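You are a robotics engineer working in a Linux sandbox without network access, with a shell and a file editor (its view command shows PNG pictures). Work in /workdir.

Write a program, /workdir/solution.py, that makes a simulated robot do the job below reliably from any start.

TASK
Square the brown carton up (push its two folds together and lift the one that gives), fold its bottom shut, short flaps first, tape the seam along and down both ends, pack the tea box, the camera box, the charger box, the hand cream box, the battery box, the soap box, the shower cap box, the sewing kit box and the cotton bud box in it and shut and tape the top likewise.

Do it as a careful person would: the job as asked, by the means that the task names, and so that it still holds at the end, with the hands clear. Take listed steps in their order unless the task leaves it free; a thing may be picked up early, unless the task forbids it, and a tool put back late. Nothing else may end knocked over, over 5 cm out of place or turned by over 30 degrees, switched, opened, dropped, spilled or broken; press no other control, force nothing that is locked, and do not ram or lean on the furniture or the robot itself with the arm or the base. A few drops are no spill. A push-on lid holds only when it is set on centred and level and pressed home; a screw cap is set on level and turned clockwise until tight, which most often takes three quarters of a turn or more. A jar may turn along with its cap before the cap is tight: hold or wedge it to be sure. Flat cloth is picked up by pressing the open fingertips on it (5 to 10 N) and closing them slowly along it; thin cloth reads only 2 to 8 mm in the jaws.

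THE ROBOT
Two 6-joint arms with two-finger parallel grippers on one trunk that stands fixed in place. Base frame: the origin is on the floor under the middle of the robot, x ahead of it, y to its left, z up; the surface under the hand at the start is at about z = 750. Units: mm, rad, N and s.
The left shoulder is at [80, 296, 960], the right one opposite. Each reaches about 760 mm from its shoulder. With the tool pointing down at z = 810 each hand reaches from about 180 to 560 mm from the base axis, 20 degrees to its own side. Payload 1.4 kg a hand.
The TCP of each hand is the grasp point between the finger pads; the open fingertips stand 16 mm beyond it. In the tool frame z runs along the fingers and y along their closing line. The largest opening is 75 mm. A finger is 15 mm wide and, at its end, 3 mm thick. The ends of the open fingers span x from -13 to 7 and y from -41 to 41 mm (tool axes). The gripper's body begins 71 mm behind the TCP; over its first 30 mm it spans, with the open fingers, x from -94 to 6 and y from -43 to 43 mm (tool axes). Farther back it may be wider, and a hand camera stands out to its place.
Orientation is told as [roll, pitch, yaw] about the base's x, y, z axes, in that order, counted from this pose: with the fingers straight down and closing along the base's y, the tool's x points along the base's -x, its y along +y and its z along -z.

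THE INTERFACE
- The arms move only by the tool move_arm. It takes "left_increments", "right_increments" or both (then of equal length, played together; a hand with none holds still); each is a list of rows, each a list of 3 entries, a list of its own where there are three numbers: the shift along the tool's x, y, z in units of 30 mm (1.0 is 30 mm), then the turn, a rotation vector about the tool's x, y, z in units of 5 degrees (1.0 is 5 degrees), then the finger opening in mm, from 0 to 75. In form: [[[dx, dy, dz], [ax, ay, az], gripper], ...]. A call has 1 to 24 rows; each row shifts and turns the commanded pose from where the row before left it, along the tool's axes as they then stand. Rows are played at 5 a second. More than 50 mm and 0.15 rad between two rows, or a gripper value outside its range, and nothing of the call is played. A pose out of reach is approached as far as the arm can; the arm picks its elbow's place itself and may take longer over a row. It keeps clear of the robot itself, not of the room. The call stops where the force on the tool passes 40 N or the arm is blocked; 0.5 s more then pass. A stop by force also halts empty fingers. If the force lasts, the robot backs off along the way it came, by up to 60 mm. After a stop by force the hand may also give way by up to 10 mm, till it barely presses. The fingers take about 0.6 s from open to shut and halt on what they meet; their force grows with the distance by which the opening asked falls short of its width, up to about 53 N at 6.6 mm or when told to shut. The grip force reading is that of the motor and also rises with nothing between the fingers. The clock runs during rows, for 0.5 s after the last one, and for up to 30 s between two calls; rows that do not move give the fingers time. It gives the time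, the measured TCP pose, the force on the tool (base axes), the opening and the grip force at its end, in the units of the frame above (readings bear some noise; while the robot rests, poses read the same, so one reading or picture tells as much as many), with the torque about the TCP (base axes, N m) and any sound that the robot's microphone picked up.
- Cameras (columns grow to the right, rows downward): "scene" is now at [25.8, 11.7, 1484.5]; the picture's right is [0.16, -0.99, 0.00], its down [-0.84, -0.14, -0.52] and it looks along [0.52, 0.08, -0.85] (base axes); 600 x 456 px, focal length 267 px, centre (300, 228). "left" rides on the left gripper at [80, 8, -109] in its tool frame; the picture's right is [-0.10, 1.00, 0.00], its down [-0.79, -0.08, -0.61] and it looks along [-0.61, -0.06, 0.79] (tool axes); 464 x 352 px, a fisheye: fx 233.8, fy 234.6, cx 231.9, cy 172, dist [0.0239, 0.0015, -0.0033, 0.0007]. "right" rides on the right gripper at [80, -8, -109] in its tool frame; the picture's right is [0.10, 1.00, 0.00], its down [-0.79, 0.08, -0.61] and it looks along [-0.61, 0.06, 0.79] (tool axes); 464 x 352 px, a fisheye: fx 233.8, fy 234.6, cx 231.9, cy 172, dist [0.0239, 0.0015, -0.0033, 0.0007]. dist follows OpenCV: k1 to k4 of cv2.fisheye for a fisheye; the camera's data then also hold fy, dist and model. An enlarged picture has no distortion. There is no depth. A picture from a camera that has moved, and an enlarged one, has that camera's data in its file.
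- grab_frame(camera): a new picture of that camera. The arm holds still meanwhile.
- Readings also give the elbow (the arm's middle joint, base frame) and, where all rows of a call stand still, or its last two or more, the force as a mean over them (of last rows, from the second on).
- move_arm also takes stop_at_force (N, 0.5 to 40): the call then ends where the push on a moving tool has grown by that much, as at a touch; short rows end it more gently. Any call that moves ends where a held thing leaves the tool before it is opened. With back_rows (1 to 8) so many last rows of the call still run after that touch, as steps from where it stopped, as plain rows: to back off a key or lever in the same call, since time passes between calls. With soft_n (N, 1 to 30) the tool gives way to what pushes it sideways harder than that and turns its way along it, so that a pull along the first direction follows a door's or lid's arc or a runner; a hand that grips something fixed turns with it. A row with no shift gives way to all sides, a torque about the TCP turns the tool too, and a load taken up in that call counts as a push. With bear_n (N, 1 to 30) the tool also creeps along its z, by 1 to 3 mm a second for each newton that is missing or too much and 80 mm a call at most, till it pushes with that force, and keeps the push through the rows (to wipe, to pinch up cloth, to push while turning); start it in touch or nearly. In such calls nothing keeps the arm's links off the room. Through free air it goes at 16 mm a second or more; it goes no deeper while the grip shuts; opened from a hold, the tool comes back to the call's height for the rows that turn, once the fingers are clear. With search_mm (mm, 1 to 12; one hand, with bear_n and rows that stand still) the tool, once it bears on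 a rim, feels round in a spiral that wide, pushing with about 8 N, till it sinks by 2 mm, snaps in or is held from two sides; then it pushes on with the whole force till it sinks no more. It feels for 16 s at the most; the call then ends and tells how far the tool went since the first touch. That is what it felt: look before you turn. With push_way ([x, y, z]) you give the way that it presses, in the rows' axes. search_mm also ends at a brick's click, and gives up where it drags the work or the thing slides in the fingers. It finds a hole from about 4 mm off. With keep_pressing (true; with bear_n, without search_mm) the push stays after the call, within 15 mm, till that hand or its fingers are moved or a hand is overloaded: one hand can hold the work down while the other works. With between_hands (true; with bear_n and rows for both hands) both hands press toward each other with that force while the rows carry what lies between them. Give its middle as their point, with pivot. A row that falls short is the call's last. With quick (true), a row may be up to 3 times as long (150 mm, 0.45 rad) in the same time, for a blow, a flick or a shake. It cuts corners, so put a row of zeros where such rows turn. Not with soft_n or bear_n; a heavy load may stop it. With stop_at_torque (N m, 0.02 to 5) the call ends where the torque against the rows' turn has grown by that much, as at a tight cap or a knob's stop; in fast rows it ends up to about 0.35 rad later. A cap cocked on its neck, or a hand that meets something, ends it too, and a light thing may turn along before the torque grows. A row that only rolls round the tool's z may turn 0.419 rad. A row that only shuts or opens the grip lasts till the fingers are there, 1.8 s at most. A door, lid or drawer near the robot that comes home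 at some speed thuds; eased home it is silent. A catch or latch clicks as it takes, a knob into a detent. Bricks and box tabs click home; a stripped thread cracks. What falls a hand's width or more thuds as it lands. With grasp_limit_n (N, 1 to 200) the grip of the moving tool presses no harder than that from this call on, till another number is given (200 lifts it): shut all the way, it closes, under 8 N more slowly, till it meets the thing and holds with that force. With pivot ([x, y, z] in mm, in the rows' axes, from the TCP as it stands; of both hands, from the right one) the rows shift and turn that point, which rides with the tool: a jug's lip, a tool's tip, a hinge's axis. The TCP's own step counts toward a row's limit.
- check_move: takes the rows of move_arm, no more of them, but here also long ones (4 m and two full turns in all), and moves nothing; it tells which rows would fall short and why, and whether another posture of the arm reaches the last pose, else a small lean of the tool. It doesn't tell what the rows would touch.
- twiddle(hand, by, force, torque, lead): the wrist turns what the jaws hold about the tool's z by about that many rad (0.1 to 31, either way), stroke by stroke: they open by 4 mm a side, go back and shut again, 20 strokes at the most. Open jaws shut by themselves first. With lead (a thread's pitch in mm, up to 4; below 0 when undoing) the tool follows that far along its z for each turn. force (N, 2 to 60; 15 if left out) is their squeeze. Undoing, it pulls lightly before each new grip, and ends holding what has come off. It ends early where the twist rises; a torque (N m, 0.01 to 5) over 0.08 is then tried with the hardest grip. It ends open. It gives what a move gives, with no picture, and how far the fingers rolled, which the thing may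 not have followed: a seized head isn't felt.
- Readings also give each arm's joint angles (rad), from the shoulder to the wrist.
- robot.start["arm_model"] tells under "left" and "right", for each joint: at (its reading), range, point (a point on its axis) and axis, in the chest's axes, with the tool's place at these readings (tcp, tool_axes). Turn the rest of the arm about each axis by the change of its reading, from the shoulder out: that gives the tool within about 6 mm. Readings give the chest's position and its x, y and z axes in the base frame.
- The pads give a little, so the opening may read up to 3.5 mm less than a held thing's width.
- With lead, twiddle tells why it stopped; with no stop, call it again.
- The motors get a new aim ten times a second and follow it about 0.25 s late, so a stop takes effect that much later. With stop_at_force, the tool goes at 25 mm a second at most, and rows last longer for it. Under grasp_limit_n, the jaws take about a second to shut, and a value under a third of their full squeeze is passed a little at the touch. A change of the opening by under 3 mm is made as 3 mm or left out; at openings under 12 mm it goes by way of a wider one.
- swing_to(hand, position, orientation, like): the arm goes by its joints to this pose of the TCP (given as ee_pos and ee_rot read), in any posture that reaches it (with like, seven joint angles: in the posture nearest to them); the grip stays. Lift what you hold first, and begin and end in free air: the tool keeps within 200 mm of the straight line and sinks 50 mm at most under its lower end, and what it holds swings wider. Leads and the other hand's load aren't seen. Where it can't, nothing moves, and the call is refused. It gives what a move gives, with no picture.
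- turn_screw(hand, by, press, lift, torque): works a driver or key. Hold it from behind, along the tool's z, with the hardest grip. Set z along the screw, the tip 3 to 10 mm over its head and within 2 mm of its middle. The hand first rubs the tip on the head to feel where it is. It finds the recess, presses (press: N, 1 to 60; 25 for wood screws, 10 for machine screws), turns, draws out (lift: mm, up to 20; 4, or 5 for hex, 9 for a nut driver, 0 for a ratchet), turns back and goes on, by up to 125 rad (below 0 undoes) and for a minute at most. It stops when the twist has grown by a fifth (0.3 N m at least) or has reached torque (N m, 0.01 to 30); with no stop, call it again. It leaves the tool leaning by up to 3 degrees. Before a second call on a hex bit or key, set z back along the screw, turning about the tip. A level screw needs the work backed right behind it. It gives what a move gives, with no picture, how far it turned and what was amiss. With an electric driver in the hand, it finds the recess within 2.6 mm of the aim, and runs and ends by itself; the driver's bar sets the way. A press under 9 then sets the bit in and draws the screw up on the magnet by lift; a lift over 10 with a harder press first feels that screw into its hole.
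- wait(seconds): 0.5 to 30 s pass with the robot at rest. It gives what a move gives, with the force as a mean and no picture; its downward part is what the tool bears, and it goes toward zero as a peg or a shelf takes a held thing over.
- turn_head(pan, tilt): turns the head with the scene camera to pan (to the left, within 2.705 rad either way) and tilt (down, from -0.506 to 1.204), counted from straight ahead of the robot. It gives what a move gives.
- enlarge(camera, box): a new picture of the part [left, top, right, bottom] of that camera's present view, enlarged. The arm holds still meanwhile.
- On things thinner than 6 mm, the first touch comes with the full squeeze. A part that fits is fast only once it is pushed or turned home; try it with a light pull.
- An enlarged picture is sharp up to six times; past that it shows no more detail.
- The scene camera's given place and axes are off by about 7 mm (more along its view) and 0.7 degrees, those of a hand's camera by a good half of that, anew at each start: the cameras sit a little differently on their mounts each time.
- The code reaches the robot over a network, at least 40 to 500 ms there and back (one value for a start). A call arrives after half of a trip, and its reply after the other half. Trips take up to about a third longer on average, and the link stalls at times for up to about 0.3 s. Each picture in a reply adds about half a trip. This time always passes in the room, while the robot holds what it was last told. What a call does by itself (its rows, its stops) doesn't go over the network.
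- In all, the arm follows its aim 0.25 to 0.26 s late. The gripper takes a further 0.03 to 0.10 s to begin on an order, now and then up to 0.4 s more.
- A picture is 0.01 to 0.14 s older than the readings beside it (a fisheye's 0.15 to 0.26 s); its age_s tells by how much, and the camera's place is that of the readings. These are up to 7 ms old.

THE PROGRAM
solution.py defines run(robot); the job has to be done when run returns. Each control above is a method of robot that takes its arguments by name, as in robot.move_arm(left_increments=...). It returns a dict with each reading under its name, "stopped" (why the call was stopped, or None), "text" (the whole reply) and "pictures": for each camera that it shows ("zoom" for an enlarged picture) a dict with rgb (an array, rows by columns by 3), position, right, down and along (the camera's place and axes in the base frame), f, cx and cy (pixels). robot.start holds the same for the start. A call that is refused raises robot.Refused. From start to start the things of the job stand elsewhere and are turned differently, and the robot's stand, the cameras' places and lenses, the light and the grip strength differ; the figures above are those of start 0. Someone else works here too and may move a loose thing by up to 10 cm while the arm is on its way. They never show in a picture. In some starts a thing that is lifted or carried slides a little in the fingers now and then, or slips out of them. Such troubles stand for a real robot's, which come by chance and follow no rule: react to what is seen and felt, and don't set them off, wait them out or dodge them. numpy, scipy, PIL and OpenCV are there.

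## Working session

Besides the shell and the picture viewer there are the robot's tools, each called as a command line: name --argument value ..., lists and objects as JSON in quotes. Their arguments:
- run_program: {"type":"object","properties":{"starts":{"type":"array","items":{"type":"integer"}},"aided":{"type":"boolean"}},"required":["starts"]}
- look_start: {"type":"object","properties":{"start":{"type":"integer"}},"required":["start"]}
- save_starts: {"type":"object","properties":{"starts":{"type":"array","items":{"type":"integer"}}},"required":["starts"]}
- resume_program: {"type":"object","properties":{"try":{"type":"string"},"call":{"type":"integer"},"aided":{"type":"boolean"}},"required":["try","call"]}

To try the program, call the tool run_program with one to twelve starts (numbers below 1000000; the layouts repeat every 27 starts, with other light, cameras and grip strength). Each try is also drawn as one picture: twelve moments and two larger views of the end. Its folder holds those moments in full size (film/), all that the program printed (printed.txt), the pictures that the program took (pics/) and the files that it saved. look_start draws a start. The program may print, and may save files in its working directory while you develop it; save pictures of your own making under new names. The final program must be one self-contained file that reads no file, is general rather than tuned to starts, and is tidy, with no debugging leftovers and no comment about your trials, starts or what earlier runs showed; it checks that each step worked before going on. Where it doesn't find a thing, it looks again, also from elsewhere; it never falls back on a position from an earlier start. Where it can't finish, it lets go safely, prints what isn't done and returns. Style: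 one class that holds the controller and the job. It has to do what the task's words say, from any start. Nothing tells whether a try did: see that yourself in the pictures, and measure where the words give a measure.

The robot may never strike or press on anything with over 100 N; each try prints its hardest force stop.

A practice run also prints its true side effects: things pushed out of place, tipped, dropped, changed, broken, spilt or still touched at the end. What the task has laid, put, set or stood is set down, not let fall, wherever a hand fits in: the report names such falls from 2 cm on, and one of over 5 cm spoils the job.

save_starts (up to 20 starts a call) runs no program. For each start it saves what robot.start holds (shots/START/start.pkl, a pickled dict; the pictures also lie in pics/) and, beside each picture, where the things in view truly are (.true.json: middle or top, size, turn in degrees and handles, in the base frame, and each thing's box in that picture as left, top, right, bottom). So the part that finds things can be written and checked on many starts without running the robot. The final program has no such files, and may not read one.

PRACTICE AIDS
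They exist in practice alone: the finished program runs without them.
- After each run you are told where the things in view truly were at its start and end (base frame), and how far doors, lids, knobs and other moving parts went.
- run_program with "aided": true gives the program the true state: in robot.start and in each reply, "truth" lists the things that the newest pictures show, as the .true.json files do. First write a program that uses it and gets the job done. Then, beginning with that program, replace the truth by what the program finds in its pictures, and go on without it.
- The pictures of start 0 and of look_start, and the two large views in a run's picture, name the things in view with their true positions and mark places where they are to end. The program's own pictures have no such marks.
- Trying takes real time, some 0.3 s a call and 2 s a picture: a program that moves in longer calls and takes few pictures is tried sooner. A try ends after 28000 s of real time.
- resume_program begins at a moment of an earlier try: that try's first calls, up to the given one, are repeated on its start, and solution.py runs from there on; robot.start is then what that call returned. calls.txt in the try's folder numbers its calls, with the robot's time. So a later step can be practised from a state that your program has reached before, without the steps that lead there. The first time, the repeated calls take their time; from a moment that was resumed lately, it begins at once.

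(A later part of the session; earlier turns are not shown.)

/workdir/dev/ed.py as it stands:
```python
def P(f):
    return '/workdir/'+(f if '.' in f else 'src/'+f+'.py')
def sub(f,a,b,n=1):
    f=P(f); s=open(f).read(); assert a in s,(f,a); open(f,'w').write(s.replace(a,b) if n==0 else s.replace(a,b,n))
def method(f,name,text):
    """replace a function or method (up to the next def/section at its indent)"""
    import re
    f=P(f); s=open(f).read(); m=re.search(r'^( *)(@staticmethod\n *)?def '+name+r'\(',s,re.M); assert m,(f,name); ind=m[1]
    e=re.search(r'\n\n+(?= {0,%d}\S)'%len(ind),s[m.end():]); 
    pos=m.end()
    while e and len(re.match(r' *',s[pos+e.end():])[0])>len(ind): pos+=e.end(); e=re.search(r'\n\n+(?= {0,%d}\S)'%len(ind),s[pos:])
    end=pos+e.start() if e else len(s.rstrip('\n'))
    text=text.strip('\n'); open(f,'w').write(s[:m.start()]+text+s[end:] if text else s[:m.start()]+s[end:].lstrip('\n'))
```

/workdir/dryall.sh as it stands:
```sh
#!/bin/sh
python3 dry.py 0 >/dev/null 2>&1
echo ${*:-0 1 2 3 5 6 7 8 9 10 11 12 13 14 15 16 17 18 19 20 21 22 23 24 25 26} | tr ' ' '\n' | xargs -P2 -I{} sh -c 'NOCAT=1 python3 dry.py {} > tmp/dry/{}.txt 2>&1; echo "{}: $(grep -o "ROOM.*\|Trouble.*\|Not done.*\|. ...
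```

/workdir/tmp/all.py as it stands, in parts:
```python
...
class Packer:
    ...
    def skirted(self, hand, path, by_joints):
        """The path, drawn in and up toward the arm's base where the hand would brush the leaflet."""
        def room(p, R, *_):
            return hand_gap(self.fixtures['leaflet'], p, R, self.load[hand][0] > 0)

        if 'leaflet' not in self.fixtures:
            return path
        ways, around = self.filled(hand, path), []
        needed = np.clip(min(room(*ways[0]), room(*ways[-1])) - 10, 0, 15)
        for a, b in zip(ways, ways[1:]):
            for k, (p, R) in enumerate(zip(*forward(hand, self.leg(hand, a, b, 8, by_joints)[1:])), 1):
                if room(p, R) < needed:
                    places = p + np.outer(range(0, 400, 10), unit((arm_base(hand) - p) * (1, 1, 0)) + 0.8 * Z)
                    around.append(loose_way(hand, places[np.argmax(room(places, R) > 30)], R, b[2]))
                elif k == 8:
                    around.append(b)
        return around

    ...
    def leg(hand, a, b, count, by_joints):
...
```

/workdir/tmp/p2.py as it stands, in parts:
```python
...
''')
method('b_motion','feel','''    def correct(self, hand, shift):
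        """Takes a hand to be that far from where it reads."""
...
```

View /workdir/runs/161_start4/film.png

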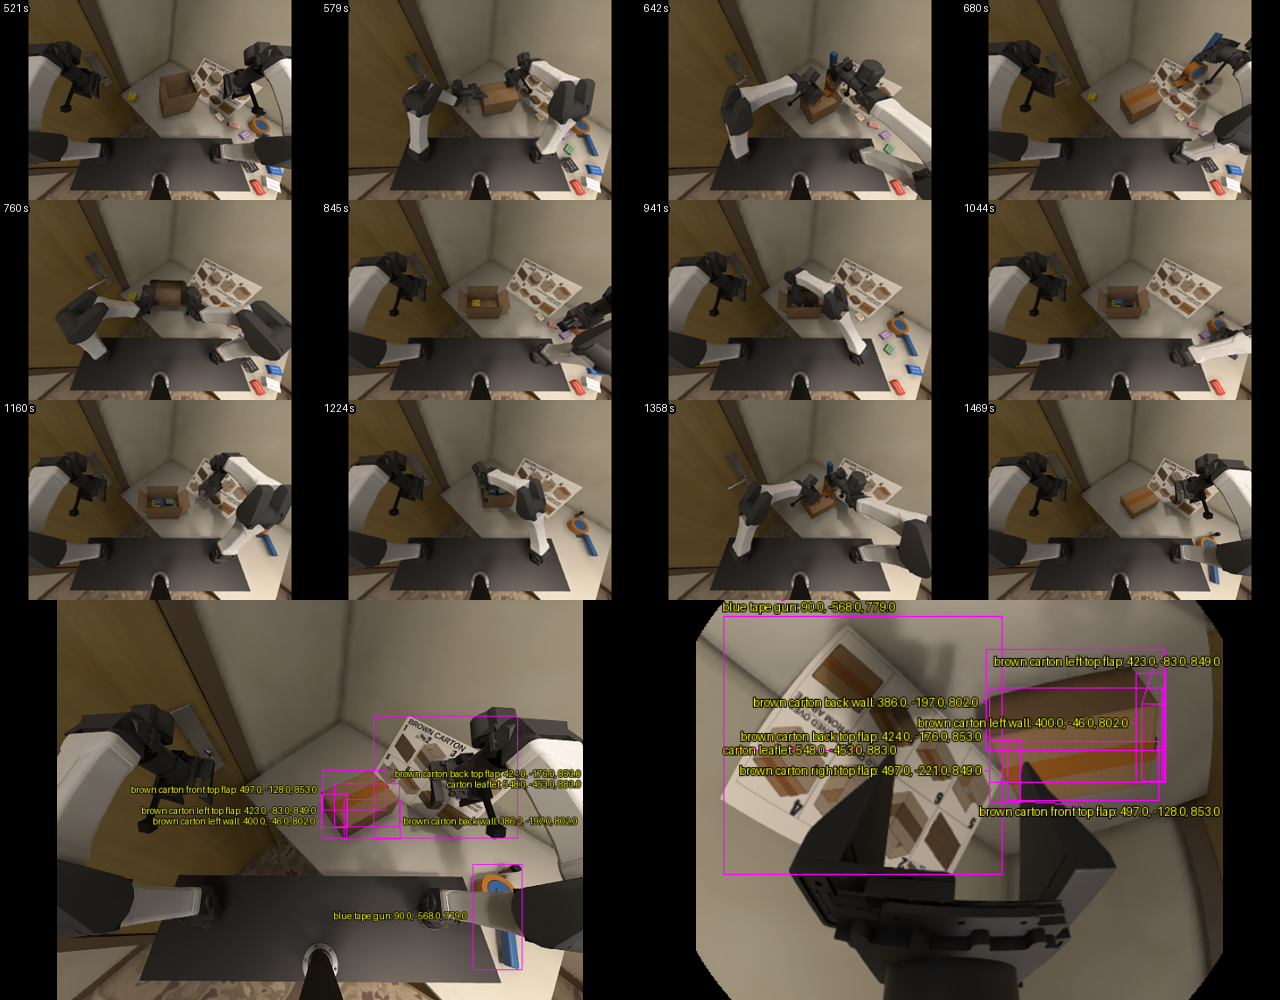

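```bash
cd /workdir && cut -c1-150 runs/161_start4/log.txt | grep -v "^  File\|^    \S*run\|~~~\| carton \| lays \| roller " | head -120; grep " in: " runs/161_start4/log.txt | tail -1
```

```text
420 tea l grasp c=6 pitch=87 at=[518. 243. 773.] d=[-2.  2. -4.],-1 sc=2.7 true=[-2.  2. -4.],-0 tilt=90
    err pick [-2.  0. -4.] op 60.7
l tip=[-40.  30. -65.] err=[-2.  1. -0.] op=60.7 
  in: | tea  -53,35,23 y0 t90
443 camer r grasp c=0 pitch=89 at=[  18. -540.  772.] d=[11.  4.  3.],0 sc=1.5 true=[-0.  2.  4.],0 tilt=0
r tip=[ 41.  33. -61.] err=[ 2.  1. -1.] op=49.1 
  in: | tea  -53,34,22 y0 t90 | came 47,34,22 y2 t0
467 charg r grasp c=0 pitch=89 at=[ -62. -620.  767.] d=[ 2.  0. 12.],-1 sc=1.6 true=[ 2.  1. 12.],-0 tilt=0
r tip=[ 39. -36. -61.] err=[-0. -1.  0.] op=47.5 
  in: | tea  -53,33,22 y0 t90 | came 47,33,22 y2 t0 | char 45,-36,17 y2 t0
490 hand  r grasp c=0 pitch=80 at=[ 274. -540.  768.] d=[-0. -1.  2.],-0 sc=1.6 true=[-1.  3.  2.],0 tilt=0
r tip=[-28. -39. -63.] err=[ 1. -1.  7.] op=34.9 
  in: | tea  -53,33,22 y0 t90 | came 47,34,22 y2 t0 | char 45,-35,16 y2 t0 | hand -33,-38,17 y0 t6
512 batte r grasp c=0 pitch=80 at=[   2. -684.  764.] d=[-1. -1.  5.],0 sc=2.3 true=[-1. -2.  5.],1 tilt=0
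r tip=[-27.  33. -26.] err=[1. 3. 3.] op=44.8 
  in: | tea  -53,33,23 y-1 t90 | came 47,34,23 y2 t0 | char 45,-34,17 y2 t0 | hand -33,-37,18 y0 t6 | batt -32,33,60 y0 t0
535 soap r grasp c=0 pitch=80 at=[ 338. -460.  762.] d=[ 1. -3.  1.],-4 sc=1.2 true=[-3.  0.  1.],-0 tilt=0
r tip=[-30. -40. -39.] err=[-1.  3.  5.] op=43.7 
  in: | tea  -53,34,22 y-1 t90 | came 47,35,22 y2 t0 | char 45,-34,16 y2 t0 | hand -34,-36,17 y0 t0 | batt -32,35,59 y0 t0 | soap -38,-36,47 y0 t0
555 showe r grasp c=6 pitch=89 at=[ 114. -588.  762.] d=[1. 1. 6.],-0 sc=1.8 true=[0. 2. 6.],-1 tilt=0
r tip=[ 40.  34. -34.] err=[1. 0. 0.] op=41.2 
  in: | tea  -53,33,22 y-1 t90 | came 47,34,22 y2 t0 | char 45,-35,16 y2 t0 | hand -34,-37,17 y0 t0 | batt -32,34,59 y0 t0 | soap -37,-37,47 y0 t0 | s
577 sewin r grasp c=0 pitch=89 at=[ -94. -540.  760.] d=[17. -6.  7.],-5 sc=2.4 true=[-0. -2.  7.],1 tilt=0
r tip=[ 40. -38. -45.] err=[ 1.  0. -0.] op=39.2 
  in: | tea  -53,33,23 y-1 t90 | came 47,34,23 y2 t0 | char 45,-35,17 y2 t0 | hand -34,-37,18 y0 t0 | batt -32,34,60 y0 t0 | soap -37,-36,48 y0 t0 | s
601 cotto r grasp c=0 pitch=89 at=[ 210. -604.  761.] d=[-3.  2.  5.],-0 sc=1.8 true=[-0.  2.  5.],1 tilt=0
    err pick [ 2. -3.  1.] op 62.3
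r tip=[ 35. -41. -24.] err=[-1. -0.  1.] op=39.1 
  in: | tea  -53,33,23 y-1 t90 | came 47,34,23 y2 t0 | char 45,-35,17 y2 t0 | hand -34,-37,18 y0 t0 | batt -32,34,60 y0 t0 | soap -37,-37,48 y0 t0 | s
--ck 625 packed t 1165.4
--ck 639 moved t 1197.5
--ck 656 creased2 t 1233.4
--ck 671 short2 t 1260.7
--ck 697 long2 t 1315.8
700 gun [ 180. -724.] -5 m=0.66 err=[-1.  5.] 1 tilt=0
ROOM 707 take_gun 1592 right leaflet -16  4 114 of 32 143 [ 162. -725.  990.] [ 524. -344. 1156.]
ROOM 712 start_tape 1662 right leaflet -1  5 141 of 6 143 [ 547. -284. 1060.] [ 547. -280.  995.]
ROOM 734 lay_gun_down 1610 right leaflet -11  41 108 of 47 143 [ 349.   63. 1098.] [ 143. -732.  980.]
745 tape heard True covered 1.00
--ck 745 taped2 t 1414.5
747 gun [ 184. -720.] -3 m=0.82 err=[2. 4.] 1 tilt=0
757 gun [  51. -552.] -25 m=0.82 err=[2. 3.] 0 tilt=0
770 gun [  44. -565.] -20 m=0.81 err=[2. 3.] 1 tilt=0
  in: | tea  -53,33,23 y-1 t90 | came 47,34,23 y2 t0 | char 45,-35,17 y2 t0 | hand -34,-37,18 y0 t0 | batt -32,34,60 y0 t0 | soap -37,-37,48 y0 t0 | show 51,34,57 y0 t0 | sewi 46,-34,44 y1 t0 | cott 46,-37,65 y0 t0
```

```bash
cd /workdir && python3 - <<'E'
import sys; sys.path.insert(0,'dev')
from ed import *
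sub('b_motion',"- 10, 0, 15)","- 10, 0, 25)")
sub('b_motion',"self.leg(hand, a, b, 8, by_joints)","self.leg(hand, a, b, 20, by_joints)")
sub('b_motion',"elif k == 8:","elif k == 20:")
sub('b_motion',"room(places, R) > 30","room(places, R) > needed + 15")
E
dev/mk.sh tmp/all.py dev/d.py dev/e1.py; python3 dry.py 4 2>&1 | cut -c1-170 | grep "ROOM\|tight\|Trouble\|dry ok\|near [tl]"; cp -r src tmp/src_161; time ./dryall.sh
```

```text
bat:r0 cha:r0 cot:r0 sho:r0 cam:r1 han:r1 soa:r3 sew:r6 ROOM 0 place sewing kit 37
  near lower 2032 right 0 cam bend
tea:rP12 tea:l16 ROOM 177 park 1120 left lever 5  3 16 of 9 69 [542. 247. 912.] [ 310.  339. 1041.]
ROOM 199 square_up 1311 left wall 4  2 48 of 8 69 [509.  98. 787.] [531. 157. 967.]
han:r0 bat:r0 soa:r0 sho:r0 sew:r15 cot:r0 ROOM 583 take_gun 1592 right leaflet -4  12 135 of 39 143 [ 156. -728.  996.] [ 534. -352. 1148.]
ROOM 586 start_tape 1662 right leaflet 5  5 141 of 6 143 [ 544. -292. 1059.] [ 541. -287.  992.]
dry ok
1:  n=21 max=18
0:  n=19 max=18
3:  n=23 max=20
2: aim 1982 left lever 0  8 68 of 17 69 [435. 324. 859.] [435. 312. 950.];place battery 79; n=23 max=20
6:  n=20 max=30
5: aim 1984 left lever 2  1 60 of 5 69 [358. 253. 926.] [358. 253. 828.]; n=25 max=35
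7:  n=15 max=12
8:  n=23 max=19
9:  n=17 max=13
10: place battery 52; n=25 max=50
11:  n=20 max=14
12:  n=23 max=27
13: place cotton bud 44;place hand cream 60; n=30 max=34
14:  n=17 max=15
15:  n=15 max=13
16:  n=21 max=22
17:  n=16 max=20
18: place tea 41; n=23 max=19
19:  n=19 max=18
20:  n=19 max=22
21:  n=19 max=15
22:  n=20 max=25
23:  n=16 max=14
24:  n=16 max=18
25:  n=15 max=12
26: place cotton bud 50; n=25 max=29
real	3m58.799s
user	7m16.536s
sys	0m2.581s
```

```bash
cd /workdir && cat src/*.py > tmp/all.py; cat sum.sh stages.sh
```

```text
#!/bin/sh
# troubles of the last run
cd /workdir; n=$(ls runs | tail -1 | cut -d_ -f1)
for d in runs/${RUN:-$n}_*; do echo == $d; grep -n "TROUBLE\|Trouble\|Not done\|packed and\|STOP\|Error\|leant\|heard False" $d/log.txt | sed 's/; the commanded.*//' | cut -c1-130 | head -${1:-9}; done
#!/bin/sh
# calls per stage
cd /workdir; for d in runs/$1_*; do printf "%s " $(echo $d | sed 's/.*start//'); awk '/^--ck/{printf "%s:%d ", substr($3,1,4) (($3 ~ /2$/)?"2":""), $2-n; n=$2} /thud/{t++} END{print "thud", t+0}' $d/log.txt; done
```

run_program --starts '[1030,1057,1055,1058,1090,1066,1071,1052,1024,1047]'

```text
start 1030: the program ran to its end; ended at 1473 s after 797 calls; force stops 1, the hardest at 40 N; side effects: none; picture: runs/162_start1030/film.png
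truly, at the start (base frame, mm): brown carton middle [325.0, -192.0, 752.0], turned -133.0 degrees; tea box middle [503.0, 205.0, 773.0], turned 114.0 degrees; brown carton inside top [293.0, -162.0, 838.0], turned -133.0 degrees; camera box middle [426.0, 61.0, 772.0], turned 149.0 degrees; charger box middle [469.0, -40.0, 767.0], turned -59.0 degrees; hand cream box middle [606.0, -175.0, 768.0], turned -141.0 degrees; battery box middle [466.0, -313.0, 764.0], turned -17.0 degrees; soap box middle [534.0, 76.0, 762.0], turned -106.0 degrees; shower cap box middle [559.0, -244.0, 762.0], turned -135.0 degrees; sewing kit box middle [600.0, -15.0, 760.0], turned -98.0 degrees; cotton bud box middle [384.0, -407.0, 761.0], turned 65.0 degrees; brown carton back wall middle [210.0, -317.0, 762.0], turned to 178.0 degrees (shut 90.0, open 0.0); brown carton back top flap middle [278.0, -381.0, 762.0], turned to 0.0 degrees (shut 90.0, open 0.0); brown carton left wall middle [349.0, -167.0, 759.0], turned to 2.0 degrees (shut 90.0, open 0.0); brown carton front top flap middle [394.0, -256.0, 752.0], turned to 0.0 degrees (shut 90.0, open 0.0); brown carton left top flap middle [415.0, -228.0, 759.0], turned to 0.0 degrees (shut 90.0, open 0.0)
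truly, at the end (base frame, mm): brown carton middle [540.0, -107.0, 802.0], turned -61.0 degrees; brown carton back top flap middle [430.0, -176.0, 853.0], turned to 90.2 degrees (shut 90.0, open 0.0); brown carton back wall middle [392.0, -198.0, 802.0], turned to 92.2 degrees (shut 90.0, open 0.0); brown carton right top flap middle [503.0, -222.0, 849.0], turned to 90.0 degrees (shut 90.0, open 0.0); carton leaflet middle [548.0, -453.0, 883.0], turned -135.0 degrees; brown carton right wall middle [525.0, -259.0, 802.0], turned to 87.8 degrees (shut 90.0, open 0.0); brown carton front top flap middle [502.0, -128.0, 853.0], turned to 90.3 degrees (shut 90.0, open 0.0); brown carton left top flap middle [429.0, -83.0, 849.0], turned to 90.0 degrees (shut 90.0, open 0.0); brown carton left wall middle [406.0, -46.0, 802.0], turned to 87.8 degrees (shut 90.0, open 0.0); blue tape gun middle [83.0, -565.0, 779.0], turned -19.0 degrees
truly, parts that move: brown carton back wall turns from 90 (shut) to 0 (open) degrees: 178 at the start, 58.1 to 178 on the way, 92.2 at the end; brown carton back top flap turns from 90 (shut) to 0 (open) degrees: 0 at the start, -9.9 to 90.3 on the way, 90.2 at the end; brown carton left wall turns from 90 (shut) to 0 (open) degrees: 2 at the start, 2 to 121.9 on the way, 87.8 at the end; brown carton front top flap turns from 90 (shut) to 0 (open) degrees: 0 at the start, -0.1 to 90.3 on the way, 90.3 at the end; brown carton left top flap turns from 90 (shut) to 0 (open) degrees: 0 at the start, -38.7 to 101.2 on the way, 90 at the end; brown carton back bottom flap turns from 90 (shut) to 0 (open) degrees: 0 at the start, -0.8 to 90.3 on the way, 90 at the end; brown carton left bottom flap turns from 90 (shut) to 0 (open) degrees: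 0 at the start, -2.5 to 105.4 on the way, 89.7 at the end; brown carton front bottom flap turns from 90 (shut) to 0 (open) degrees: 0 at the start, -1.5 to 90 on the way, 90 at the end

start 1057: the program ran to its end; ended at 1489 s after 798 calls; force stops 0; side effects: none; picture: runs/162_start1057/film.png
truly, at the start (base frame, mm): brown carton middle [325.0, -192.0, 752.0], turned -133.0 degrees; tea box middle [503.0, 205.0, 773.0], turned 114.0 degrees; brown carton inside top [293.0, -162.0, 838.0], turned -133.0 degrees; camera box middle [426.0, 61.0, 772.0], turned 149.0 degrees; charger box middle [469.0, -40.0, 767.0], turned -59.0 degrees; hand cream box middle [606.0, -175.0, 768.0], turned -141.0 degrees; battery box middle [466.0, -313.0, 764.0], turned -17.0 degrees; soap box middle [534.0, 76.0, 762.0], turned -106.0 degrees; shower cap box middle [559.0, -244.0, 762.0], turned -135.0 degrees; sewing kit box middle [600.0, -15.0, 760.0], turned -98.0 degrees; cotton bud box middle [384.0, -407.0, 761.0], turned 65.0 degrees; brown carton back wall middle [210.0, -317.0, 762.0], turned to 178.0 degrees (shut 90.0, open 0.0); brown carton left wall middle [349.0, -167.0, 759.0], turned to 2.0 degrees (shut 90.0, open 0.0); brown carton front top flap middle [394.0, -256.0, 752.0], turned to 0.0 degrees (shut 90.0, open 0.0); brown carton left top flap middle [415.0, -228.0, 759.0], turned to 0.0 degrees (shut 90.0, open 0.0); brown carton back top flap middle [278.0, -381.0, 762.0], turned to 0.0 degrees (shut 90.0, open 0.0)
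truly, at the end (base frame, mm): brown carton middle [537.0, -109.0, 802.0], turned -60.0 degrees; brown carton back top flap middle [427.0, -180.0, 853.0], turned to 89.7 degrees (shut 90.0, open 0.0); brown carton back wall middle [390.0, -202.0, 802.0], turned to 92.1 degrees (shut 90.0, open 0.0); brown carton right top flap middle [502.0, -224.0, 849.0], turned to 90.0 degrees (shut 90.0, open 0.0); carton leaflet middle [548.0, -454.0, 883.0], turned -136.0 degrees; brown carton right wall middle [525.0, -261.0, 802.0], turned to 87.9 degrees (shut 90.0, open 0.0); brown carton left top flap middle [425.0, -87.0, 849.0], turned to 90.0 degrees (shut 90.0, open 0.0); brown carton front top flap middle [499.0, -131.0, 853.0], turned to 90.2 degrees (shut 90.0, open 0.0); brown carton left wall middle [402.0, -51.0, 802.0], turned to 87.9 degrees (shut 90.0, open 0.0); blue tape gun middle [75.0, -570.0, 779.0], turned -21.0 degrees
truly, parts that move: brown carton back wall turns from 90 (shut) to 0 (open) degrees: 178 at the start, 58.2 to 178 on the way, 92.1 at the end; brown carton left wall turns from 90 (shut) to 0 (open) degrees: 2 at the start, 2 to 121.8 on the way, 87.9 at the end; brown carton front top flap turns from 90 (shut) to 0 (open) degrees: 0 at the start, 0 to 90.3 on the way, 90.2 at the end; brown carton left top flap turns from 90 (shut) to 0 (open) degrees: 0 at the start, -40.1 to 101.3 on the way, 90 at the end; brown carton back top flap turns from 90 (shut) to 0 (open) degrees: 0 at the start, -9.6 to 89.7 on the way, 89.7 at the end; brown carton back bottom flap turns from 90 (shut) to 0 (open) degrees: 0 at the start, -1.5 to 90.3 on the way, 90.1 at the end; brown carton left bottom flap turns from 90 (shut) to 0 (open) degrees: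 0 at the start, -2.6 to 108.7 on the way, 89.7 at the end; brown carton front bottom flap turns from 90 (shut) to 0 (open) degrees: 0 at the start, -1.5 to 90.3 on the way, 90 at the end

start 1055: the program ran to its end; ended at 1378 s after 809 calls; force stops 0; side effects: none; picture: runs/162_start1055/film.png
truly, at the start (base frame, mm): tea box middle [472.0, 274.0, 773.0], turned 117.0 degrees; brown carton inside top [455.0, -137.0, 838.0], turned -83.0 degrees; camera box middle [668.0, 70.0, 772.0], turned 149.0 degrees; charger box middle [589.0, 296.0, 767.0], turned -136.0 degrees; hand cream box middle [507.0, 61.0, 768.0], turned 39.0 degrees; battery box middle [697.0, -161.0, 764.0], turned -80.0 degrees; soap box middle [404.0, 134.0, 762.0], turned -99.0 degrees; shower cap box middle [693.0, -30.0, 762.0], turned 91.0 degrees; sewing kit box middle [715.0, 159.0, 760.0], turned 148.0 degrees; cotton bud box middle [731.0, -290.0, 761.0], turned -51.0 degrees; brown carton left bottom flap middle [406.0, -108.0, 759.0], turned to 0.0 degrees (shut 90.0, open 0.0); brown carton front bottom flap middle [406.0, -143.0, 752.0], turned to 0.0 degrees (shut 90.0, open 0.0); brown carton left wall middle [495.0, -96.0, 759.0], turned to 2.0 degrees (shut 90.0, open 0.0); brown carton back bottom flap middle [428.0, -311.0, 762.0], turned to 0.0 degrees (shut 90.0, open 0.0); brown carton back wall middle [521.0, -300.0, 762.0], turned to 178.0 degrees (shut 90.0, open 0.0); brown carton left top flap middle [584.0, -85.0, 759.0], turned to 0.0 degrees (shut 90.0, open 0.0)
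truly, at the end (base frame, mm): brown carton middle [546.0, -110.0, 802.0], turned -60.0 degrees; brown carton back top flap middle [437.0, -181.0, 853.0], turned to 90.0 degrees (shut 90.0, open 0.0); brown carton back wall middle [399.0, -203.0, 802.0], turned to 92.1 degrees (shut 90.0, open 0.0); brown carton right top flap middle [511.0, -225.0, 849.0], turned to 90.0 degrees (shut 90.0, open 0.0); brown carton right wall middle [534.0, -262.0, 802.0], turned to 87.9 degrees (shut 90.0, open 0.0); brown carton left top flap middle [434.0, -88.0, 849.0], turned to 90.0 degrees (shut 90.0, open 0.0); brown carton front top flap middle [509.0, -132.0, 853.0], turned to 90.3 degrees (shut 90.0, open 0.0); brown carton left wall middle [411.0, -52.0, 802.0], turned to 87.9 degrees (shut 90.0, open 0.0); blue tape gun middle [586.0, -490.0, 779.0], turned 20.0 degrees
truly, parts that move: brown carton left bottom flap turns from 90 (shut) to 0 (open) degrees: 0 at the start, -2.4 to 101.9 on the way, 89.7 at the end; brown carton front bottom flap turns from 90 (shut) to 0 (open) degrees: 0 at the start, -1.5 to 90.1 on the way, 90 at the end; brown carton left wall turns from 90 (shut) to 0 (open) degrees: 2 at the start, 2 to 122 on the way, 87.9 at the end; brown carton back bottom flap turns from 90 (shut) to 0 (open) degrees: 0 at the start, -1.5 to 90.3 on the way, 90 at the end; brown carton back wall turns from 90 (shut) to 0 (open) degrees: 178 at the start, 58 to 178 on the way, 92.1 at the end; brown carton left top flap turns from 90 (shut) to 0 (open) degrees: 0 at the start, -40.4 to 101.1 on the way, 90 at the end; brown carton front top flap turns from 90 (shut) to 0 (open) degrees: 0 at the start, -0.9 to 90.3 on the way, 90.3 at the end; brown carton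 back top flap turns from 90 (shut) to 0 (open) degrees: 0 at the start, -8.4 to 90 on the way, 90 at the end

start 1058: the program ran to its end; ended at 1450 s after 853 calls; force stops 0; side effects: none; picture: runs/162_start1058/film.png
truly, at the start (base frame, mm): tea box middle [450.0, 295.0, 773.0], turned 16.0 degrees; brown carton inside top [475.0, -110.0, 838.0], turned -90.0 degrees; camera box middle [707.0, 6.0, 772.0], turned 1.0 degrees; charger box middle [509.0, 62.0, 767.0], turned 10.0 degrees; hand cream box middle [760.0, 132.0, 768.0], turned 138.0 degrees; battery box middle [719.0, -132.0, 764.0], turned 14.0 degrees; soap box middle [669.0, 229.0, 762.0], turned 69.0 degrees; shower cap box middle [549.0, 205.0, 762.0], turned 172.0 degrees; sewing kit box middle [412.0, 80.0, 760.0], turned 104.0 degrees; cotton bud box middle [737.0, -273.0, 761.0], turned -125.0 degrees; brown carton left bottom flap middle [430.0, -75.0, 759.0], turned to 0.0 degrees (shut 90.0, open 0.0); brown carton front bottom flap middle [426.0, -110.0, 752.0], turned to 0.0 degrees (shut 90.0, open 0.0); brown carton back bottom flap middle [426.0, -280.0, 762.0], turned to 0.0 degrees (shut 90.0, open 0.0); brown carton left wall middle [520.0, -75.0, 759.0], turned to 2.0 degrees (shut 90.0, open 0.0); brown carton back wall middle [520.0, -280.0, 762.0], turned to 178.0 degrees (shut 90.0, open 0.0); brown carton left top flap middle [610.0, -75.0, 759.0], turned to 0.0 degrees (shut 90.0, open 0.0)
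truly, at the end (base frame, mm): brown carton middle [521.0, -113.0, 802.0], turned -60.0 degrees; brown carton back top flap middle [410.0, -182.0, 853.0], turned to 90.2 degrees (shut 90.0, open 0.0); brown carton right top flap middle [484.0, -227.0, 849.0], turned to 90.0 degrees (shut 90.0, open 0.0); brown carton back wall middle [372.0, -203.0, 802.0], turned to 91.8 degrees (shut 90.0, open 0.0); brown carton right wall middle [507.0, -264.0, 802.0], turned to 88.2 degrees (shut 90.0, open 0.0); brown carton front top flap middle [483.0, -135.0, 853.0], turned to 90.3 degrees (shut 90.0, open 0.0); brown carton left top flap middle [409.0, -89.0, 849.0], turned to 90.0 degrees (shut 90.0, open 0.0); blue tape gun middle [517.0, -462.0, 779.0], turned 5.0 degrees; brown carton left wall middle [387.0, -52.0, 802.0], turned to 88.2 degrees (shut 90.0, open 0.0)
truly, parts that move: brown carton left bottom flap turns from 90 (shut) to 0 (open) degrees: 0 at the start, -2 to 110.5 on the way, 89.7 at the end; brown carton front bottom flap turns from 90 (shut) to 0 (open) degrees: 0 at the start, -1.5 to 90.3 on the way, 90 at the end; brown carton back bottom flap turns from 90 (shut) to 0 (open) degrees: 0 at the start, -1.5 to 90.3 on the way, 90 at the end; brown carton left wall turns from 90 (shut) to 0 (open) degrees: 2 at the start, 2 to 120.7 on the way, 88.2 at the end; brown carton back wall turns from 90 (shut) to 0 (open) degrees: 178 at the start, 59.3 to 178 on the way, 91.8 at the end; brown carton left top flap turns from 90 (shut) to 0 (open) degrees: 0 at the start, -38.5 to 101.3 on the way, 90 at the end; brown carton back top flap turns from 90 (shut) to 0 (open) degrees: 0 at the start, -9.6 to 90.3 on the way, 90.2 at the end; brown carton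 front top flap turns from 90 (shut) to 0 (open) degrees: 0 at the start, -0.4 to 90.3 on the way, 90.3 at the end

start 1090: the program ran to its end; ended at 972 s after 520 calls; force stops 0; side effects: none; picture: runs/162_start1090/film.png
truly, at the start (base frame, mm): tea box middle [403.0, 135.0, 773.0], turned 112.0 degrees; brown carton inside top [482.0, -99.0, 838.0], turned -107.0 degrees; camera box middle [529.0, 211.0, 772.0], turned -148.0 degrees; charger box middle [496.0, 83.0, 767.0], turned -84.0 degrees; hand cream box middle [636.0, 192.0, 768.0], turned 23.0 degrees; battery box middle [759.0, -95.0, 764.0], turned -129.0 degrees; soap box middle [411.0, 292.0, 762.0], turned 92.0 degrees; shower cap box middle [617.0, 82.0, 762.0], turned 98.0 degrees; sewing kit box middle [697.0, 114.0, 760.0], turned -166.0 degrees; cotton bud box middle [735.0, -188.0, 761.0], turned 53.0 degrees; brown carton front bottom flap middle [434.0, -84.0, 752.0], turned to 0.0 degrees (shut 90.0, open 0.0); brown carton back bottom flap middle [386.0, -247.0, 762.0], turned to 0.0 degrees (shut 90.0, open 0.0); brown carton left bottom flap middle [448.0, -52.0, 759.0], turned to 0.0 degrees (shut 90.0, open 0.0); brown carton right bottom flap middle [379.0, -282.0, 755.0], turned to -0.0 degrees (shut 90.0, open 0.0); brown carton back wall middle [476.0, -274.0, 762.0], turned to 178.0 degrees (shut 90.0, open 0.0); brown carton left wall middle [534.0, -78.0, 759.0], turned to 2.0 degrees (shut 90.0, open 0.0)
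truly, at the end (base frame, mm): brown carton middle [502.0, -39.0, 803.0], turned -84.0 degrees; tea box middle [451.0, 388.0, 773.0], turned -166.0 degrees; brown carton inside top [416.0, -48.0, 758.0], turned -84.0 degrees; camera box middle [529.0, 211.0, 772.0], turned -148.0 degrees; charger box middle [588.0, 391.0, 767.0], turned 10.0 degrees; hand cream box middle [636.0, 192.0, 768.0], turned 23.0 degrees; battery box middle [574.0, 127.0, 764.0], turned -139.0 degrees; soap box middle [411.0, 292.0, 762.0], turned 92.0 degrees; shower cap box middle [499.0, 308.0, 762.0], turned 91.0 degrees; sewing kit box middle [621.0, 309.0, 760.0], turned -164.0 degrees; cotton bud box middle [675.0, 386.0, 761.0], turned -2.0 degrees; brown carton left top flap middle [403.0, 68.0, 893.0], turned to 1.4 degrees (shut 90.0, open 0.0); brown carton back top flap middle [332.0, -64.0, 896.0], turned to 3.0 degrees (shut 90.0, open 0.0); brown carton left wall middle [403.0, 69.0, 803.0], turned to 87.7 degrees (shut 90.0, open 0.0); brown carton right top flap middle [430.0, -174.0, 893.0], turned to -1.5 degrees (shut 90.0, open 0.0); brown carton back wall middle [331.0, -64.0, 802.0], turned to 92.3 degrees (shut 90.0, open 0.0)
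truly, parts that move: brown carton front bottom flap turns from 90 (shut) to 0 (open) degrees: 0 at the start, -1.5 to 89.9 on the way, 89.8 at the end; brown carton back bottom flap turns from 90 (shut) to 0 (open) degrees: 0 at the start, 0 to 90.3 on the way, 90.3 at the end; brown carton left bottom flap turns from 90 (shut) to 0 (open) degrees: 0 at the start, -2.2 to 109.7 on the way, 89.7 at the end; brown carton right bottom flap turns from 90 (shut) to 0 (open) degrees: -0 at the start, -0.3 to 90 on the way, 90 at the end; brown carton back wall turns from 90 (shut) to 0 (open) degrees: 178 at the start, 58.4 to 178 on the way, 92.3 at the end; brown carton left wall turns from 90 (shut) to 0 (open) degrees: 2 at the start, 2 to 121.6 on the way, 87.7 at the end; brown carton back top flap turns from 90 (shut) to 0 (open) degrees: 0 at the start, 0 to 4.9 on the way, 3 at the end; brown carton left top flap turns from 90 (shut) to 0 (open) degrees: 0 at the start, -1.1 to 1.7 on the way, 1.4 at the end

start 1066: the program ran to its end; ended at 1617 s after 908 calls; force stops 0; side effects: none; picture: runs/162_start1066/film.png
truly, at the start (base frame, mm): tea box middle [410.0, 145.0, 773.0], turned 170.0 degrees; brown carton inside top [422.0, -104.0, 838.0], turned -86.0 degrees; camera box middle [523.0, 260.0, 772.0], turned 47.0 degrees; charger box middle [503.0, 86.0, 767.0], turned -92.0 degrees; hand cream box middle [716.0, -38.0, 768.0], turned -68.0 degrees; battery box middle [712.0, -209.0, 764.0], turned 175.0 degrees; soap box middle [703.0, 85.0, 762.0], turned 47.0 degrees; shower cap box middle [744.0, 204.0, 762.0], turned 67.0 degrees; sewing kit box middle [611.0, 91.0, 760.0], turned -8.0 degrees; cotton bud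 box middle [692.0, -333.0, 761.0], turned -129.0 degrees; brown carton front bottom flap middle [372.0, -107.0, 752.0], turned to 0.0 degrees (shut 90.0, open 0.0); brown carton left bottom flap middle [374.0, -72.0, 759.0], turned to 0.0 degrees (shut 90.0, open 0.0); brown carton back bottom flap middle [384.0, -277.0, 762.0], turned to 0.0 degrees (shut 90.0, open 0.0); brown carton left wall middle [464.0, -66.0, 759.0], turned to 2.0 degrees (shut 90.0, open 0.0); brown carton back wall middle [477.0, -270.0, 762.0], turned to 178.0 degrees (shut 90.0, open 0.0); brown carton left top flap middle [554.0, -60.0, 759.0], turned to 0.0 degrees (shut 90.0, open 0.0)
truly, at the end (base frame, mm): brown carton middle [535.0, -117.0, 802.0], turned -60.0 degrees; brown carton back top flap middle [425.0, -186.0, 853.0], turned to 90.0 degrees (shut 90.0, open 0.0); brown carton back wall middle [388.0, -208.0, 802.0], turned to 91.4 degrees (shut 90.0, open 0.0); brown carton right top flap middle [501.0, -231.0, 849.0], turned to 90.0 degrees (shut 90.0, open 0.0); brown carton right wall middle [523.0, -267.0, 802.0], turned to 88.6 degrees (shut 90.0, open 0.0); brown carton left top flap middle [422.0, -94.0, 849.0], turned to 90.0 degrees (shut 90.0, open 0.0); brown carton front top flap middle [498.0, -139.0, 853.0], turned to 90.3 degrees (shut 90.0, open 0.0); brown carton left wall middle [400.0, -57.0, 802.0], turned to 88.6 degrees (shut 90.0, open 0.0); blue tape gun middle [577.0, -530.0, 779.0], turned -21.0 degrees
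truly, parts that move: brown carton front bottom flap turns from 90 (shut) to 0 (open) degrees: 0 at the start, -1.5 to 90.3 on the way, 90 at the end; brown carton left bottom flap turns from 90 (shut) to 0 (open) degrees: 0 at the start, -2.3 to 104.4 on the way, 89.7 at the end; brown carton back bottom flap turns from 90 (shut) to 0 (open) degrees: 0 at the start, -1.5 to 90.3 on the way, 90 at the end; brown carton left wall turns from 90 (shut) to 0 (open) degrees: 2 at the start, 2 to 118.5 on the way, 88.6 at the end; brown carton back wall turns from 90 (shut) to 0 (open) degrees: 178 at the start, 61.5 to 178 on the way, 91.4 at the end; brown carton left top flap turns from 90 (shut) to 0 (open) degrees: 0 at the start, -39 to 101.3 on the way, 90 at the end; brown carton back top flap turns from 90 (shut) to 0 (open) degrees: 0 at the start, -8.6 to 90 on the way, 90 at the end; brown carton front top flap turns from 90 (shut) to 0 (open) degrees: 0 at the start, -1 to 90.3 on the way, 90.3 at the end

start 1071: the program ran to its end; ended at 104 s after 93 calls; force stops 0; side effects: none; picture: runs/162_start1071/film.png
truly, at the start (base frame, mm): brown carton middle [439.0, -119.0, 752.0], turned -83.0 degrees; tea box middle [591.0, 178.0, 773.0], turned -53.0 degrees; brown carton inside top [395.0, -125.0, 838.0], turned -83.0 degrees; camera box middle [490.0, 66.0, 772.0], turned -126.0 degrees; charger box middle [603.0, 279.0, 767.0], turned -104.0 degrees; hand cream box middle [393.0, 282.0, 768.0], turned -67.0 degrees; battery box middle [748.0, 44.0, 764.0], turned -121.0 degrees; soap box middle [389.0, 100.0, 762.0], turned -180.0 degrees; shower cap box middle [646.0, -296.0, 762.0], turned 79.0 degrees; sewing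 kit box middle [626.0, -37.0, 760.0], turned 120.0 degrees; cotton bud box middle [711.0, -141.0, 761.0], turned 52.0 degrees; brown carton left bottom flap middle [345.0, -96.0, 759.0], turned to 0.0 degrees (shut 90.0, open 0.0); brown carton front bottom flap middle [346.0, -131.0, 752.0], turned to 0.0 degrees (shut 90.0, open 0.0); brown carton back bottom flap middle [368.0, -300.0, 762.0], turned to 0.0 degrees (shut 90.0, open 0.0); brown carton left wall middle [434.0, -84.0, 759.0], turned to 2.0 degrees (shut 90.0, open 0.0); brown carton back wall middle [461.0, -287.0, 762.0], turned to 178.0 degrees (shut 90.0, open 0.0)
truly, at the end (base frame, mm): brown carton middle [439.0, -119.0, 752.0], turned -83.0 degrees; tea box middle [591.0, 178.0, 773.0], turned -53.0 degrees; brown carton inside top [395.0, -125.0, 838.0], turned -83.0 degrees; camera box middle [490.0, 66.0, 772.0], turned -126.0 degrees; charger box middle [603.0, 279.0, 767.0], turned -104.0 degrees; hand cream box middle [393.0, 282.0, 768.0], turned -67.0 degrees; battery box middle [748.0, 44.0, 764.0], turned -121.0 degrees; soap box middle [389.0, 100.0, 762.0], turned -180.0 degrees; shower cap box middle [646.0, -296.0, 762.0], turned 79.0 degrees; sewing kit box middle [626.0, -37.0, 760.0], turned 120.0 degrees; cotton bud box middle [711.0, -141.0, 761.0], turned 52.0 degrees; brown carton back bottom flap middle [368.0, -300.0, 762.0], turned to 0.0 degrees (shut 90.0, open 0.0); brown carton back wall middle [461.0, -287.0, 762.0], turned to 178.0 degrees (shut 90.0, open 0.0); brown carton front bottom flap middle [346.0, -131.0, 752.0], turned to 0.0 degrees (shut 90.0, open 0.0); brown carton back top flap middle [554.0, -275.0, 762.0], turned to 0.0 degrees (shut 90.0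, open 0.0); brown carton left bottom flap middle [345.0, -96.0, 759.0], turned to 0.0 degrees (shut 90.0, open 0.0)
truly, parts that move: brown carton left bottom flap turns from 90 (shut) to 0 (open) degrees: 0 at the start, 0 to 0 on the way, 0 at the end; brown carton front bottom flap turns from 90 (shut) to 0 (open) degrees: 0 at the start, 0 to 0 on the way, 0 at the end; brown carton back bottom flap turns from 90 (shut) to 0 (open) degrees: 0 at the start, 0 to 0 on the way, 0 at the end; brown carton left wall turns from 90 (shut) to 0 (open) degrees: 2 at the start, 2 to 2 on the way, 2 at the end; brown carton back wall turns from 90 (shut) to 0 (open) degrees: 178 at the start, 178 to 178 on the way, 178 at the end; brown carton back top flap turns from 90 (shut) to 0 (open) degrees: 0 at the start, 0 to 0 on the way, 0 at the end; brown carton left top flap turns from 90 (shut) to 0 (open) degrees: 0 at the start, 0 to 0 on the way, 0 at the end; brown carton front top flap turns from 90 (shut) to 0 (open) degrees: 0 at the start, 0 to 0 on the way, 0 at the end

start 1052: the program ran to its end; ended at 1448 s after 834 calls; force stops 0; side effects: none; picture: runs/162_start1052/film.png
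truly, at the start (base frame, mm): tea box middle [595.0, 316.0, 773.0], turned -145.0 degrees; brown carton inside top [448.0, -107.0, 838.0], turned -85.0 degrees; camera box middle [490.0, 209.0, 772.0], turned -94.0 degrees; charger box middle [465.0, 292.0, 767.0], turned -3.0 degrees; hand cream box middle [517.0, 127.0, 768.0], turned 164.0 degrees; battery box middle [672.0, 154.0, 764.0], turned -59.0 degrees; soap box middle [418.0, 131.0, 762.0], turned 0.0 degrees; shower cap box middle [706.0, -89.0, 762.0], turned -38.0 degrees; sewing kit box middle [613.0, 62.0, 760.0], turned -128.0 degrees; cotton bud box middle [713.0, -225.0, 761.0], turned 88.0 degrees; brown carton left bottom flap middle [400.0, -76.0, 759.0], turned to 0.0 degrees (shut 90.0, open 0.0); brown carton front bottom flap middle [399.0, -111.0, 752.0], turned to 0.0 degrees (shut 90.0, open 0.0); brown carton left wall middle [490.0, -68.0, 759.0], turned to 2.0 degrees (shut 90.0, open 0.0); brown carton back bottom flap middle [414.0, -280.0, 762.0], turned to 0.0 degrees (shut 90.0, open 0.0); brown carton back wall middle [508.0, -272.0, 762.0], turned to 178.0 degrees (shut 90.0, open 0.0); brown carton left top flap middle [579.0, -60.0, 759.0], turned to 0.0 degrees (shut 90.0, open 0.0)
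truly, at the end (base frame, mm): brown carton middle [527.0, -107.0, 802.0], turned -57.0 degrees; brown carton back top flap middle [418.0, -179.0, 853.0], turned to 90.1 degrees (shut 90.0, open 0.0); brown carton back wall middle [382.0, -202.0, 802.0], turned to 90.4 degrees (shut 90.0, open 0.0); brown carton right top flap middle [497.0, -220.0, 849.0], turned to 90.0 degrees (shut 90.0, open 0.0); brown carton right wall middle [521.0, -257.0, 802.0], turned to 89.6 degrees (shut 90.0, open 0.0); brown carton left top flap middle [412.0, -88.0, 849.0], turned to 90.0 degrees (shut 90.0, open 0.0); brown carton front top flap middle [491.0, -130.0, 853.0], turned to 90.3 degrees (shut 90.0, open 0.0); brown carton left wall middle [388.0, -52.0, 802.0], turned to 89.6 degrees (shut 90.0, open 0.0); blue tape gun middle [591.0, -480.0, 779.0], turned 16.0 degrees
truly, parts that move: brown carton left bottom flap turns from 90 (shut) to 0 (open) degrees: 0 at the start, -2.8 to 105.2 on the way, 89.7 at the end; brown carton front bottom flap turns from 90 (shut) to 0 (open) degrees: 0 at the start, -1.5 to 90.1 on the way, 90 at the end; brown carton left wall turns from 90 (shut) to 0 (open) degrees: 2 at the start, 2 to 123.1 on the way, 89.6 at the end; brown carton back bottom flap turns from 90 (shut) to 0 (open) degrees: 0 at the start, -0.4 to 90.3 on the way, 90 at the end; brown carton back wall turns from 90 (shut) to 0 (open) degrees: 178 at the start, 56.9 to 178 on the way, 90.4 at the end; brown carton left top flap turns from 90 (shut) to 0 (open) degrees: 0 at the start, -42.2 to 101.1 on the way, 90 at the end; brown carton back top flap turns from 90 (shut) to 0 (open) degrees: 0 at the start, -7.2 to 90.1 on the way, 90.1 at the end; brown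 carton front top flap turns from 90 (shut) to 0 (open) degrees: 0 at the start, -1 to 90.3 on the way, 90.3 at the end

start 1024: the program ran to its end; ended at 111 s after 96 calls; force stops 0; side effects: none; picture: runs/162_start1024/film.png
truly, at the start (base frame, mm): brown carton middle [330.0, 36.0, 752.0], turned -92.0 degrees; tea box middle [360.0, 404.0, 773.0], turned 20.0 degrees; brown carton inside top [285.0, 37.0, 838.0], turned -92.0 degrees; camera box middle [540.0, 139.0, 772.0], turned 159.0 degrees; charger box middle [299.0, 236.0, 767.0], turned 112.0 degrees; hand cream box middle [437.0, 200.0, 768.0], turned -50.0 degrees; battery box middle [600.0, -40.0, 764.0], turned 23.0 degrees; soap box middle [502.0, 405.0, 762.0], turned -55.0 degrees; shower cap box middle [542.0, 232.0, 762.0], turned -24.0 degrees; sewing kit box middle [462.0, 317.0, 760.0], turned -41.0 degrees; cotton bud box middle [544.0, -159.0, 761.0], turned 104.0 degrees; brown carton back bottom flap middle [231.0, -131.0, 762.0], turned to 0.0 degrees (shut 90.0, open 0.0); brown carton front bottom flap middle [236.0, 38.0, 752.0], turned to 0.0 degrees (shut 90.0, open 0.0); brown carton back wall middle [325.0, -134.0, 762.0], turned to 178.0 degrees (shut 90.0, open 0.0); brown carton left bottom flap middle [241.0, 73.0, 759.0], turned to 0.0 degrees (shut 90.0, open 0.0); brown carton left wall middle [331.0, 71.0, 759.0], turned to 2.0 degrees (shut 90.0, open 0.0)
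truly, at the end (base frame, mm): brown carton middle [330.0, 36.0, 752.0], turned -92.0 degrees; tea box middle [360.0, 404.0, 773.0], turned 20.0 degrees; brown carton inside top [285.0, 37.0, 838.0], turned -92.0 degrees; camera box middle [540.0, 139.0, 772.0], turned 159.0 degrees; charger box middle [299.0, 236.0, 767.0], turned 112.0 degrees; hand cream box middle [437.0, 200.0, 768.0], turned -50.0 degrees; battery box middle [600.0, -40.0, 764.0], turned 23.0 degrees; soap box middle [502.0, 405.0, 762.0], turned -55.0 degrees; shower cap box middle [542.0, 232.0, 762.0], turned -24.0 degrees; sewing kit box middle [462.0, 317.0, 760.0], turned -41.0 degrees; cotton bud box middle [544.0, -159.0, 761.0], turned 104.0 degrees; blue tape gun middle [392.0, -333.0, 779.0], turned 15.0 degrees; brown carton right wall middle [324.0, -170.0, 755.0], turned to 2.0 degrees (shut 90.0, open 0.0); brown carton right bottom flap middle [234.0, -167.0, 755.0], turned to -0.0 degrees (shut 90.0, open 0.0); brown carton back wall middle [325.0, -134.0, 762.0], turned to 178.0 degrees (shut 90.0, open 0.0); brown carton back bottom flap middle [231.0, -131.0, 762.0], turned to 0.0 degrees (shut 90.0, open 0.0)
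truly, parts that move: brown carton back bottom flap turns from 90 (shut) to 0 (open) degrees: 0 at the start, 0 to 0 on the way, 0 at the end; brown carton front bottom flap turns from 90 (shut) to 0 (open) degrees: 0 at the start, 0 to 0 on the way, 0 at the end; brown carton back wall turns from 90 (shut) to 0 (open) degrees: 178 at the start, 178 to 178 on the way, 178 at the end; brown carton left bottom flap turns from 90 (shut) to 0 (open) degrees: 0 at the start, 0 to 0 on the way, 0 at the end; brown carton left wall turns from 90 (shut) to 0 (open) degrees: 2 at the start, 2 to 2 on the way, 2 at the end; brown carton back top flap turns from 90 (shut) to 0 (open) degrees: 0 at the start, 0 to 0 on the way, 0 at the end; brown carton right wall turns from 90 (shut) to 0 (open) degrees: 2 at the start, 2 to 2 on the way, 2 at the end; brown carton right bottom flap turns from 90 (shut) to 0 (open) degrees: -0 at the start, -0 to -0 on the way, -0 at the end

start 1047: the program ran to its end; ended at 1248 s after 700 calls; force stops 0; side effects: none; picture: runs/162_start1047/film.png
truly, at the start (base frame, mm): brown carton middle [417.0, -58.0, 752.0], turned -82.0 degrees; tea box middle [387.0, 151.0, 773.0], turned 46.0 degrees; brown carton inside top [373.0, -65.0, 838.0], turned -82.0 degrees; camera box middle [353.0, 410.0, 772.0], turned -119.0 degrees; charger box middle [663.0, 209.0, 767.0], turned 72.0 degrees; hand cream box middle [324.0, 261.0, 768.0], turned -111.0 degrees; battery box middle [640.0, 33.0, 764.0], turned -81.0 degrees; soap box middle [537.0, 130.0, 762.0], turned -5.0 degrees; shower cap box middle [645.0, 117.0, 762.0], turned -38.0 degrees; sewing kit box middle [527.0, 242.0, 760.0], turned 43.0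 degrees; cotton bud box middle [629.0, -47.0, 761.0], turned -16.0 degrees; brown carton left bottom flap middle [323.0, -36.0, 759.0], turned to 0.0 degrees (shut 90.0, open 0.0); brown carton front bottom flap middle [325.0, -72.0, 752.0], turned to 0.0 degrees (shut 90.0, open 0.0); brown carton left wall middle [412.0, -23.0, 759.0], turned to 2.0 degrees (shut 90.0, open 0.0); brown carton back bottom flap middle [349.0, -240.0, 762.0], turned to 0.0 degrees (shut 90.0, open 0.0); brown carton back wall middle [442.0, -226.0, 762.0], turned to 178.0 degrees (shut 90.0, open 0.0)
truly, at the end (base frame, mm): brown carton middle [541.0, -115.0, 802.0], turned -61.0 degrees; brown carton back top flap middle [430.0, -184.0, 853.0], turned to 90.0 degrees (shut 90.0, open 0.0); brown carton back wall middle [392.0, -205.0, 802.0], turned to 92.0 degrees (shut 90.0, open 0.0); brown carton right top flap middle [504.0, -229.0, 849.0], turned to 90.0 degrees (shut 90.0, open 0.0); brown carton right wall middle [526.0, -266.0, 802.0], turned to 88.0 degrees (shut 90.0, open 0.0); blue tape gun middle [465.0, -451.0, 779.0], turned 19.0 degrees; brown carton left top flap middle [429.0, -91.0, 849.0], turned to 90.0 degrees (shut 90.0, open 0.0); brown carton front top flap middle [503.0, -136.0, 853.0], turned to 90.3 degrees (shut 90.0, open 0.0); brown carton left wall middle [406.0, -54.0, 802.0], turned to 88.0 degrees (shut 90.0, open 0.0)
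truly, parts that move: brown carton left bottom flap turns from 90 (shut) to 0 (open) degrees: 0 at the start, -2.7 to 101.1 on the way, 89.7 at the end; brown carton front bottom flap turns from 90 (shut) to 0 (open) degrees: 0 at the start, -1.5 to 89.9 on the way, 89.8 at the end; brown carton left wall turns from 90 (shut) to 0 (open) degrees: 2 at the start, 2 to 123.1 on the way, 88 at the end; brown carton back bottom flap turns from 90 (shut) to 0 (open) degrees: 0 at the start, -1.5 to 90.3 on the way, 90 at the end; brown carton back wall turns from 90 (shut) to 0 (open) degrees: 178 at the start, 56.9 to 178 on the way, 92 at the end; brown carton back top flap turns from 90 (shut) to 0 (open) degrees: 0 at the start, -7.7 to 90 on the way, 90 at the end; brown carton left top flap turns from 90 (shut) to 0 (open) degrees: 0 at the start, -40.1 to 99.9 on the way, 90 at the end; brown carton front top flap turns from 90 (shut) to 0 (open) degrees: 0 at the start, -1.5 to 90.3 on the way, 90.3 at the end
```

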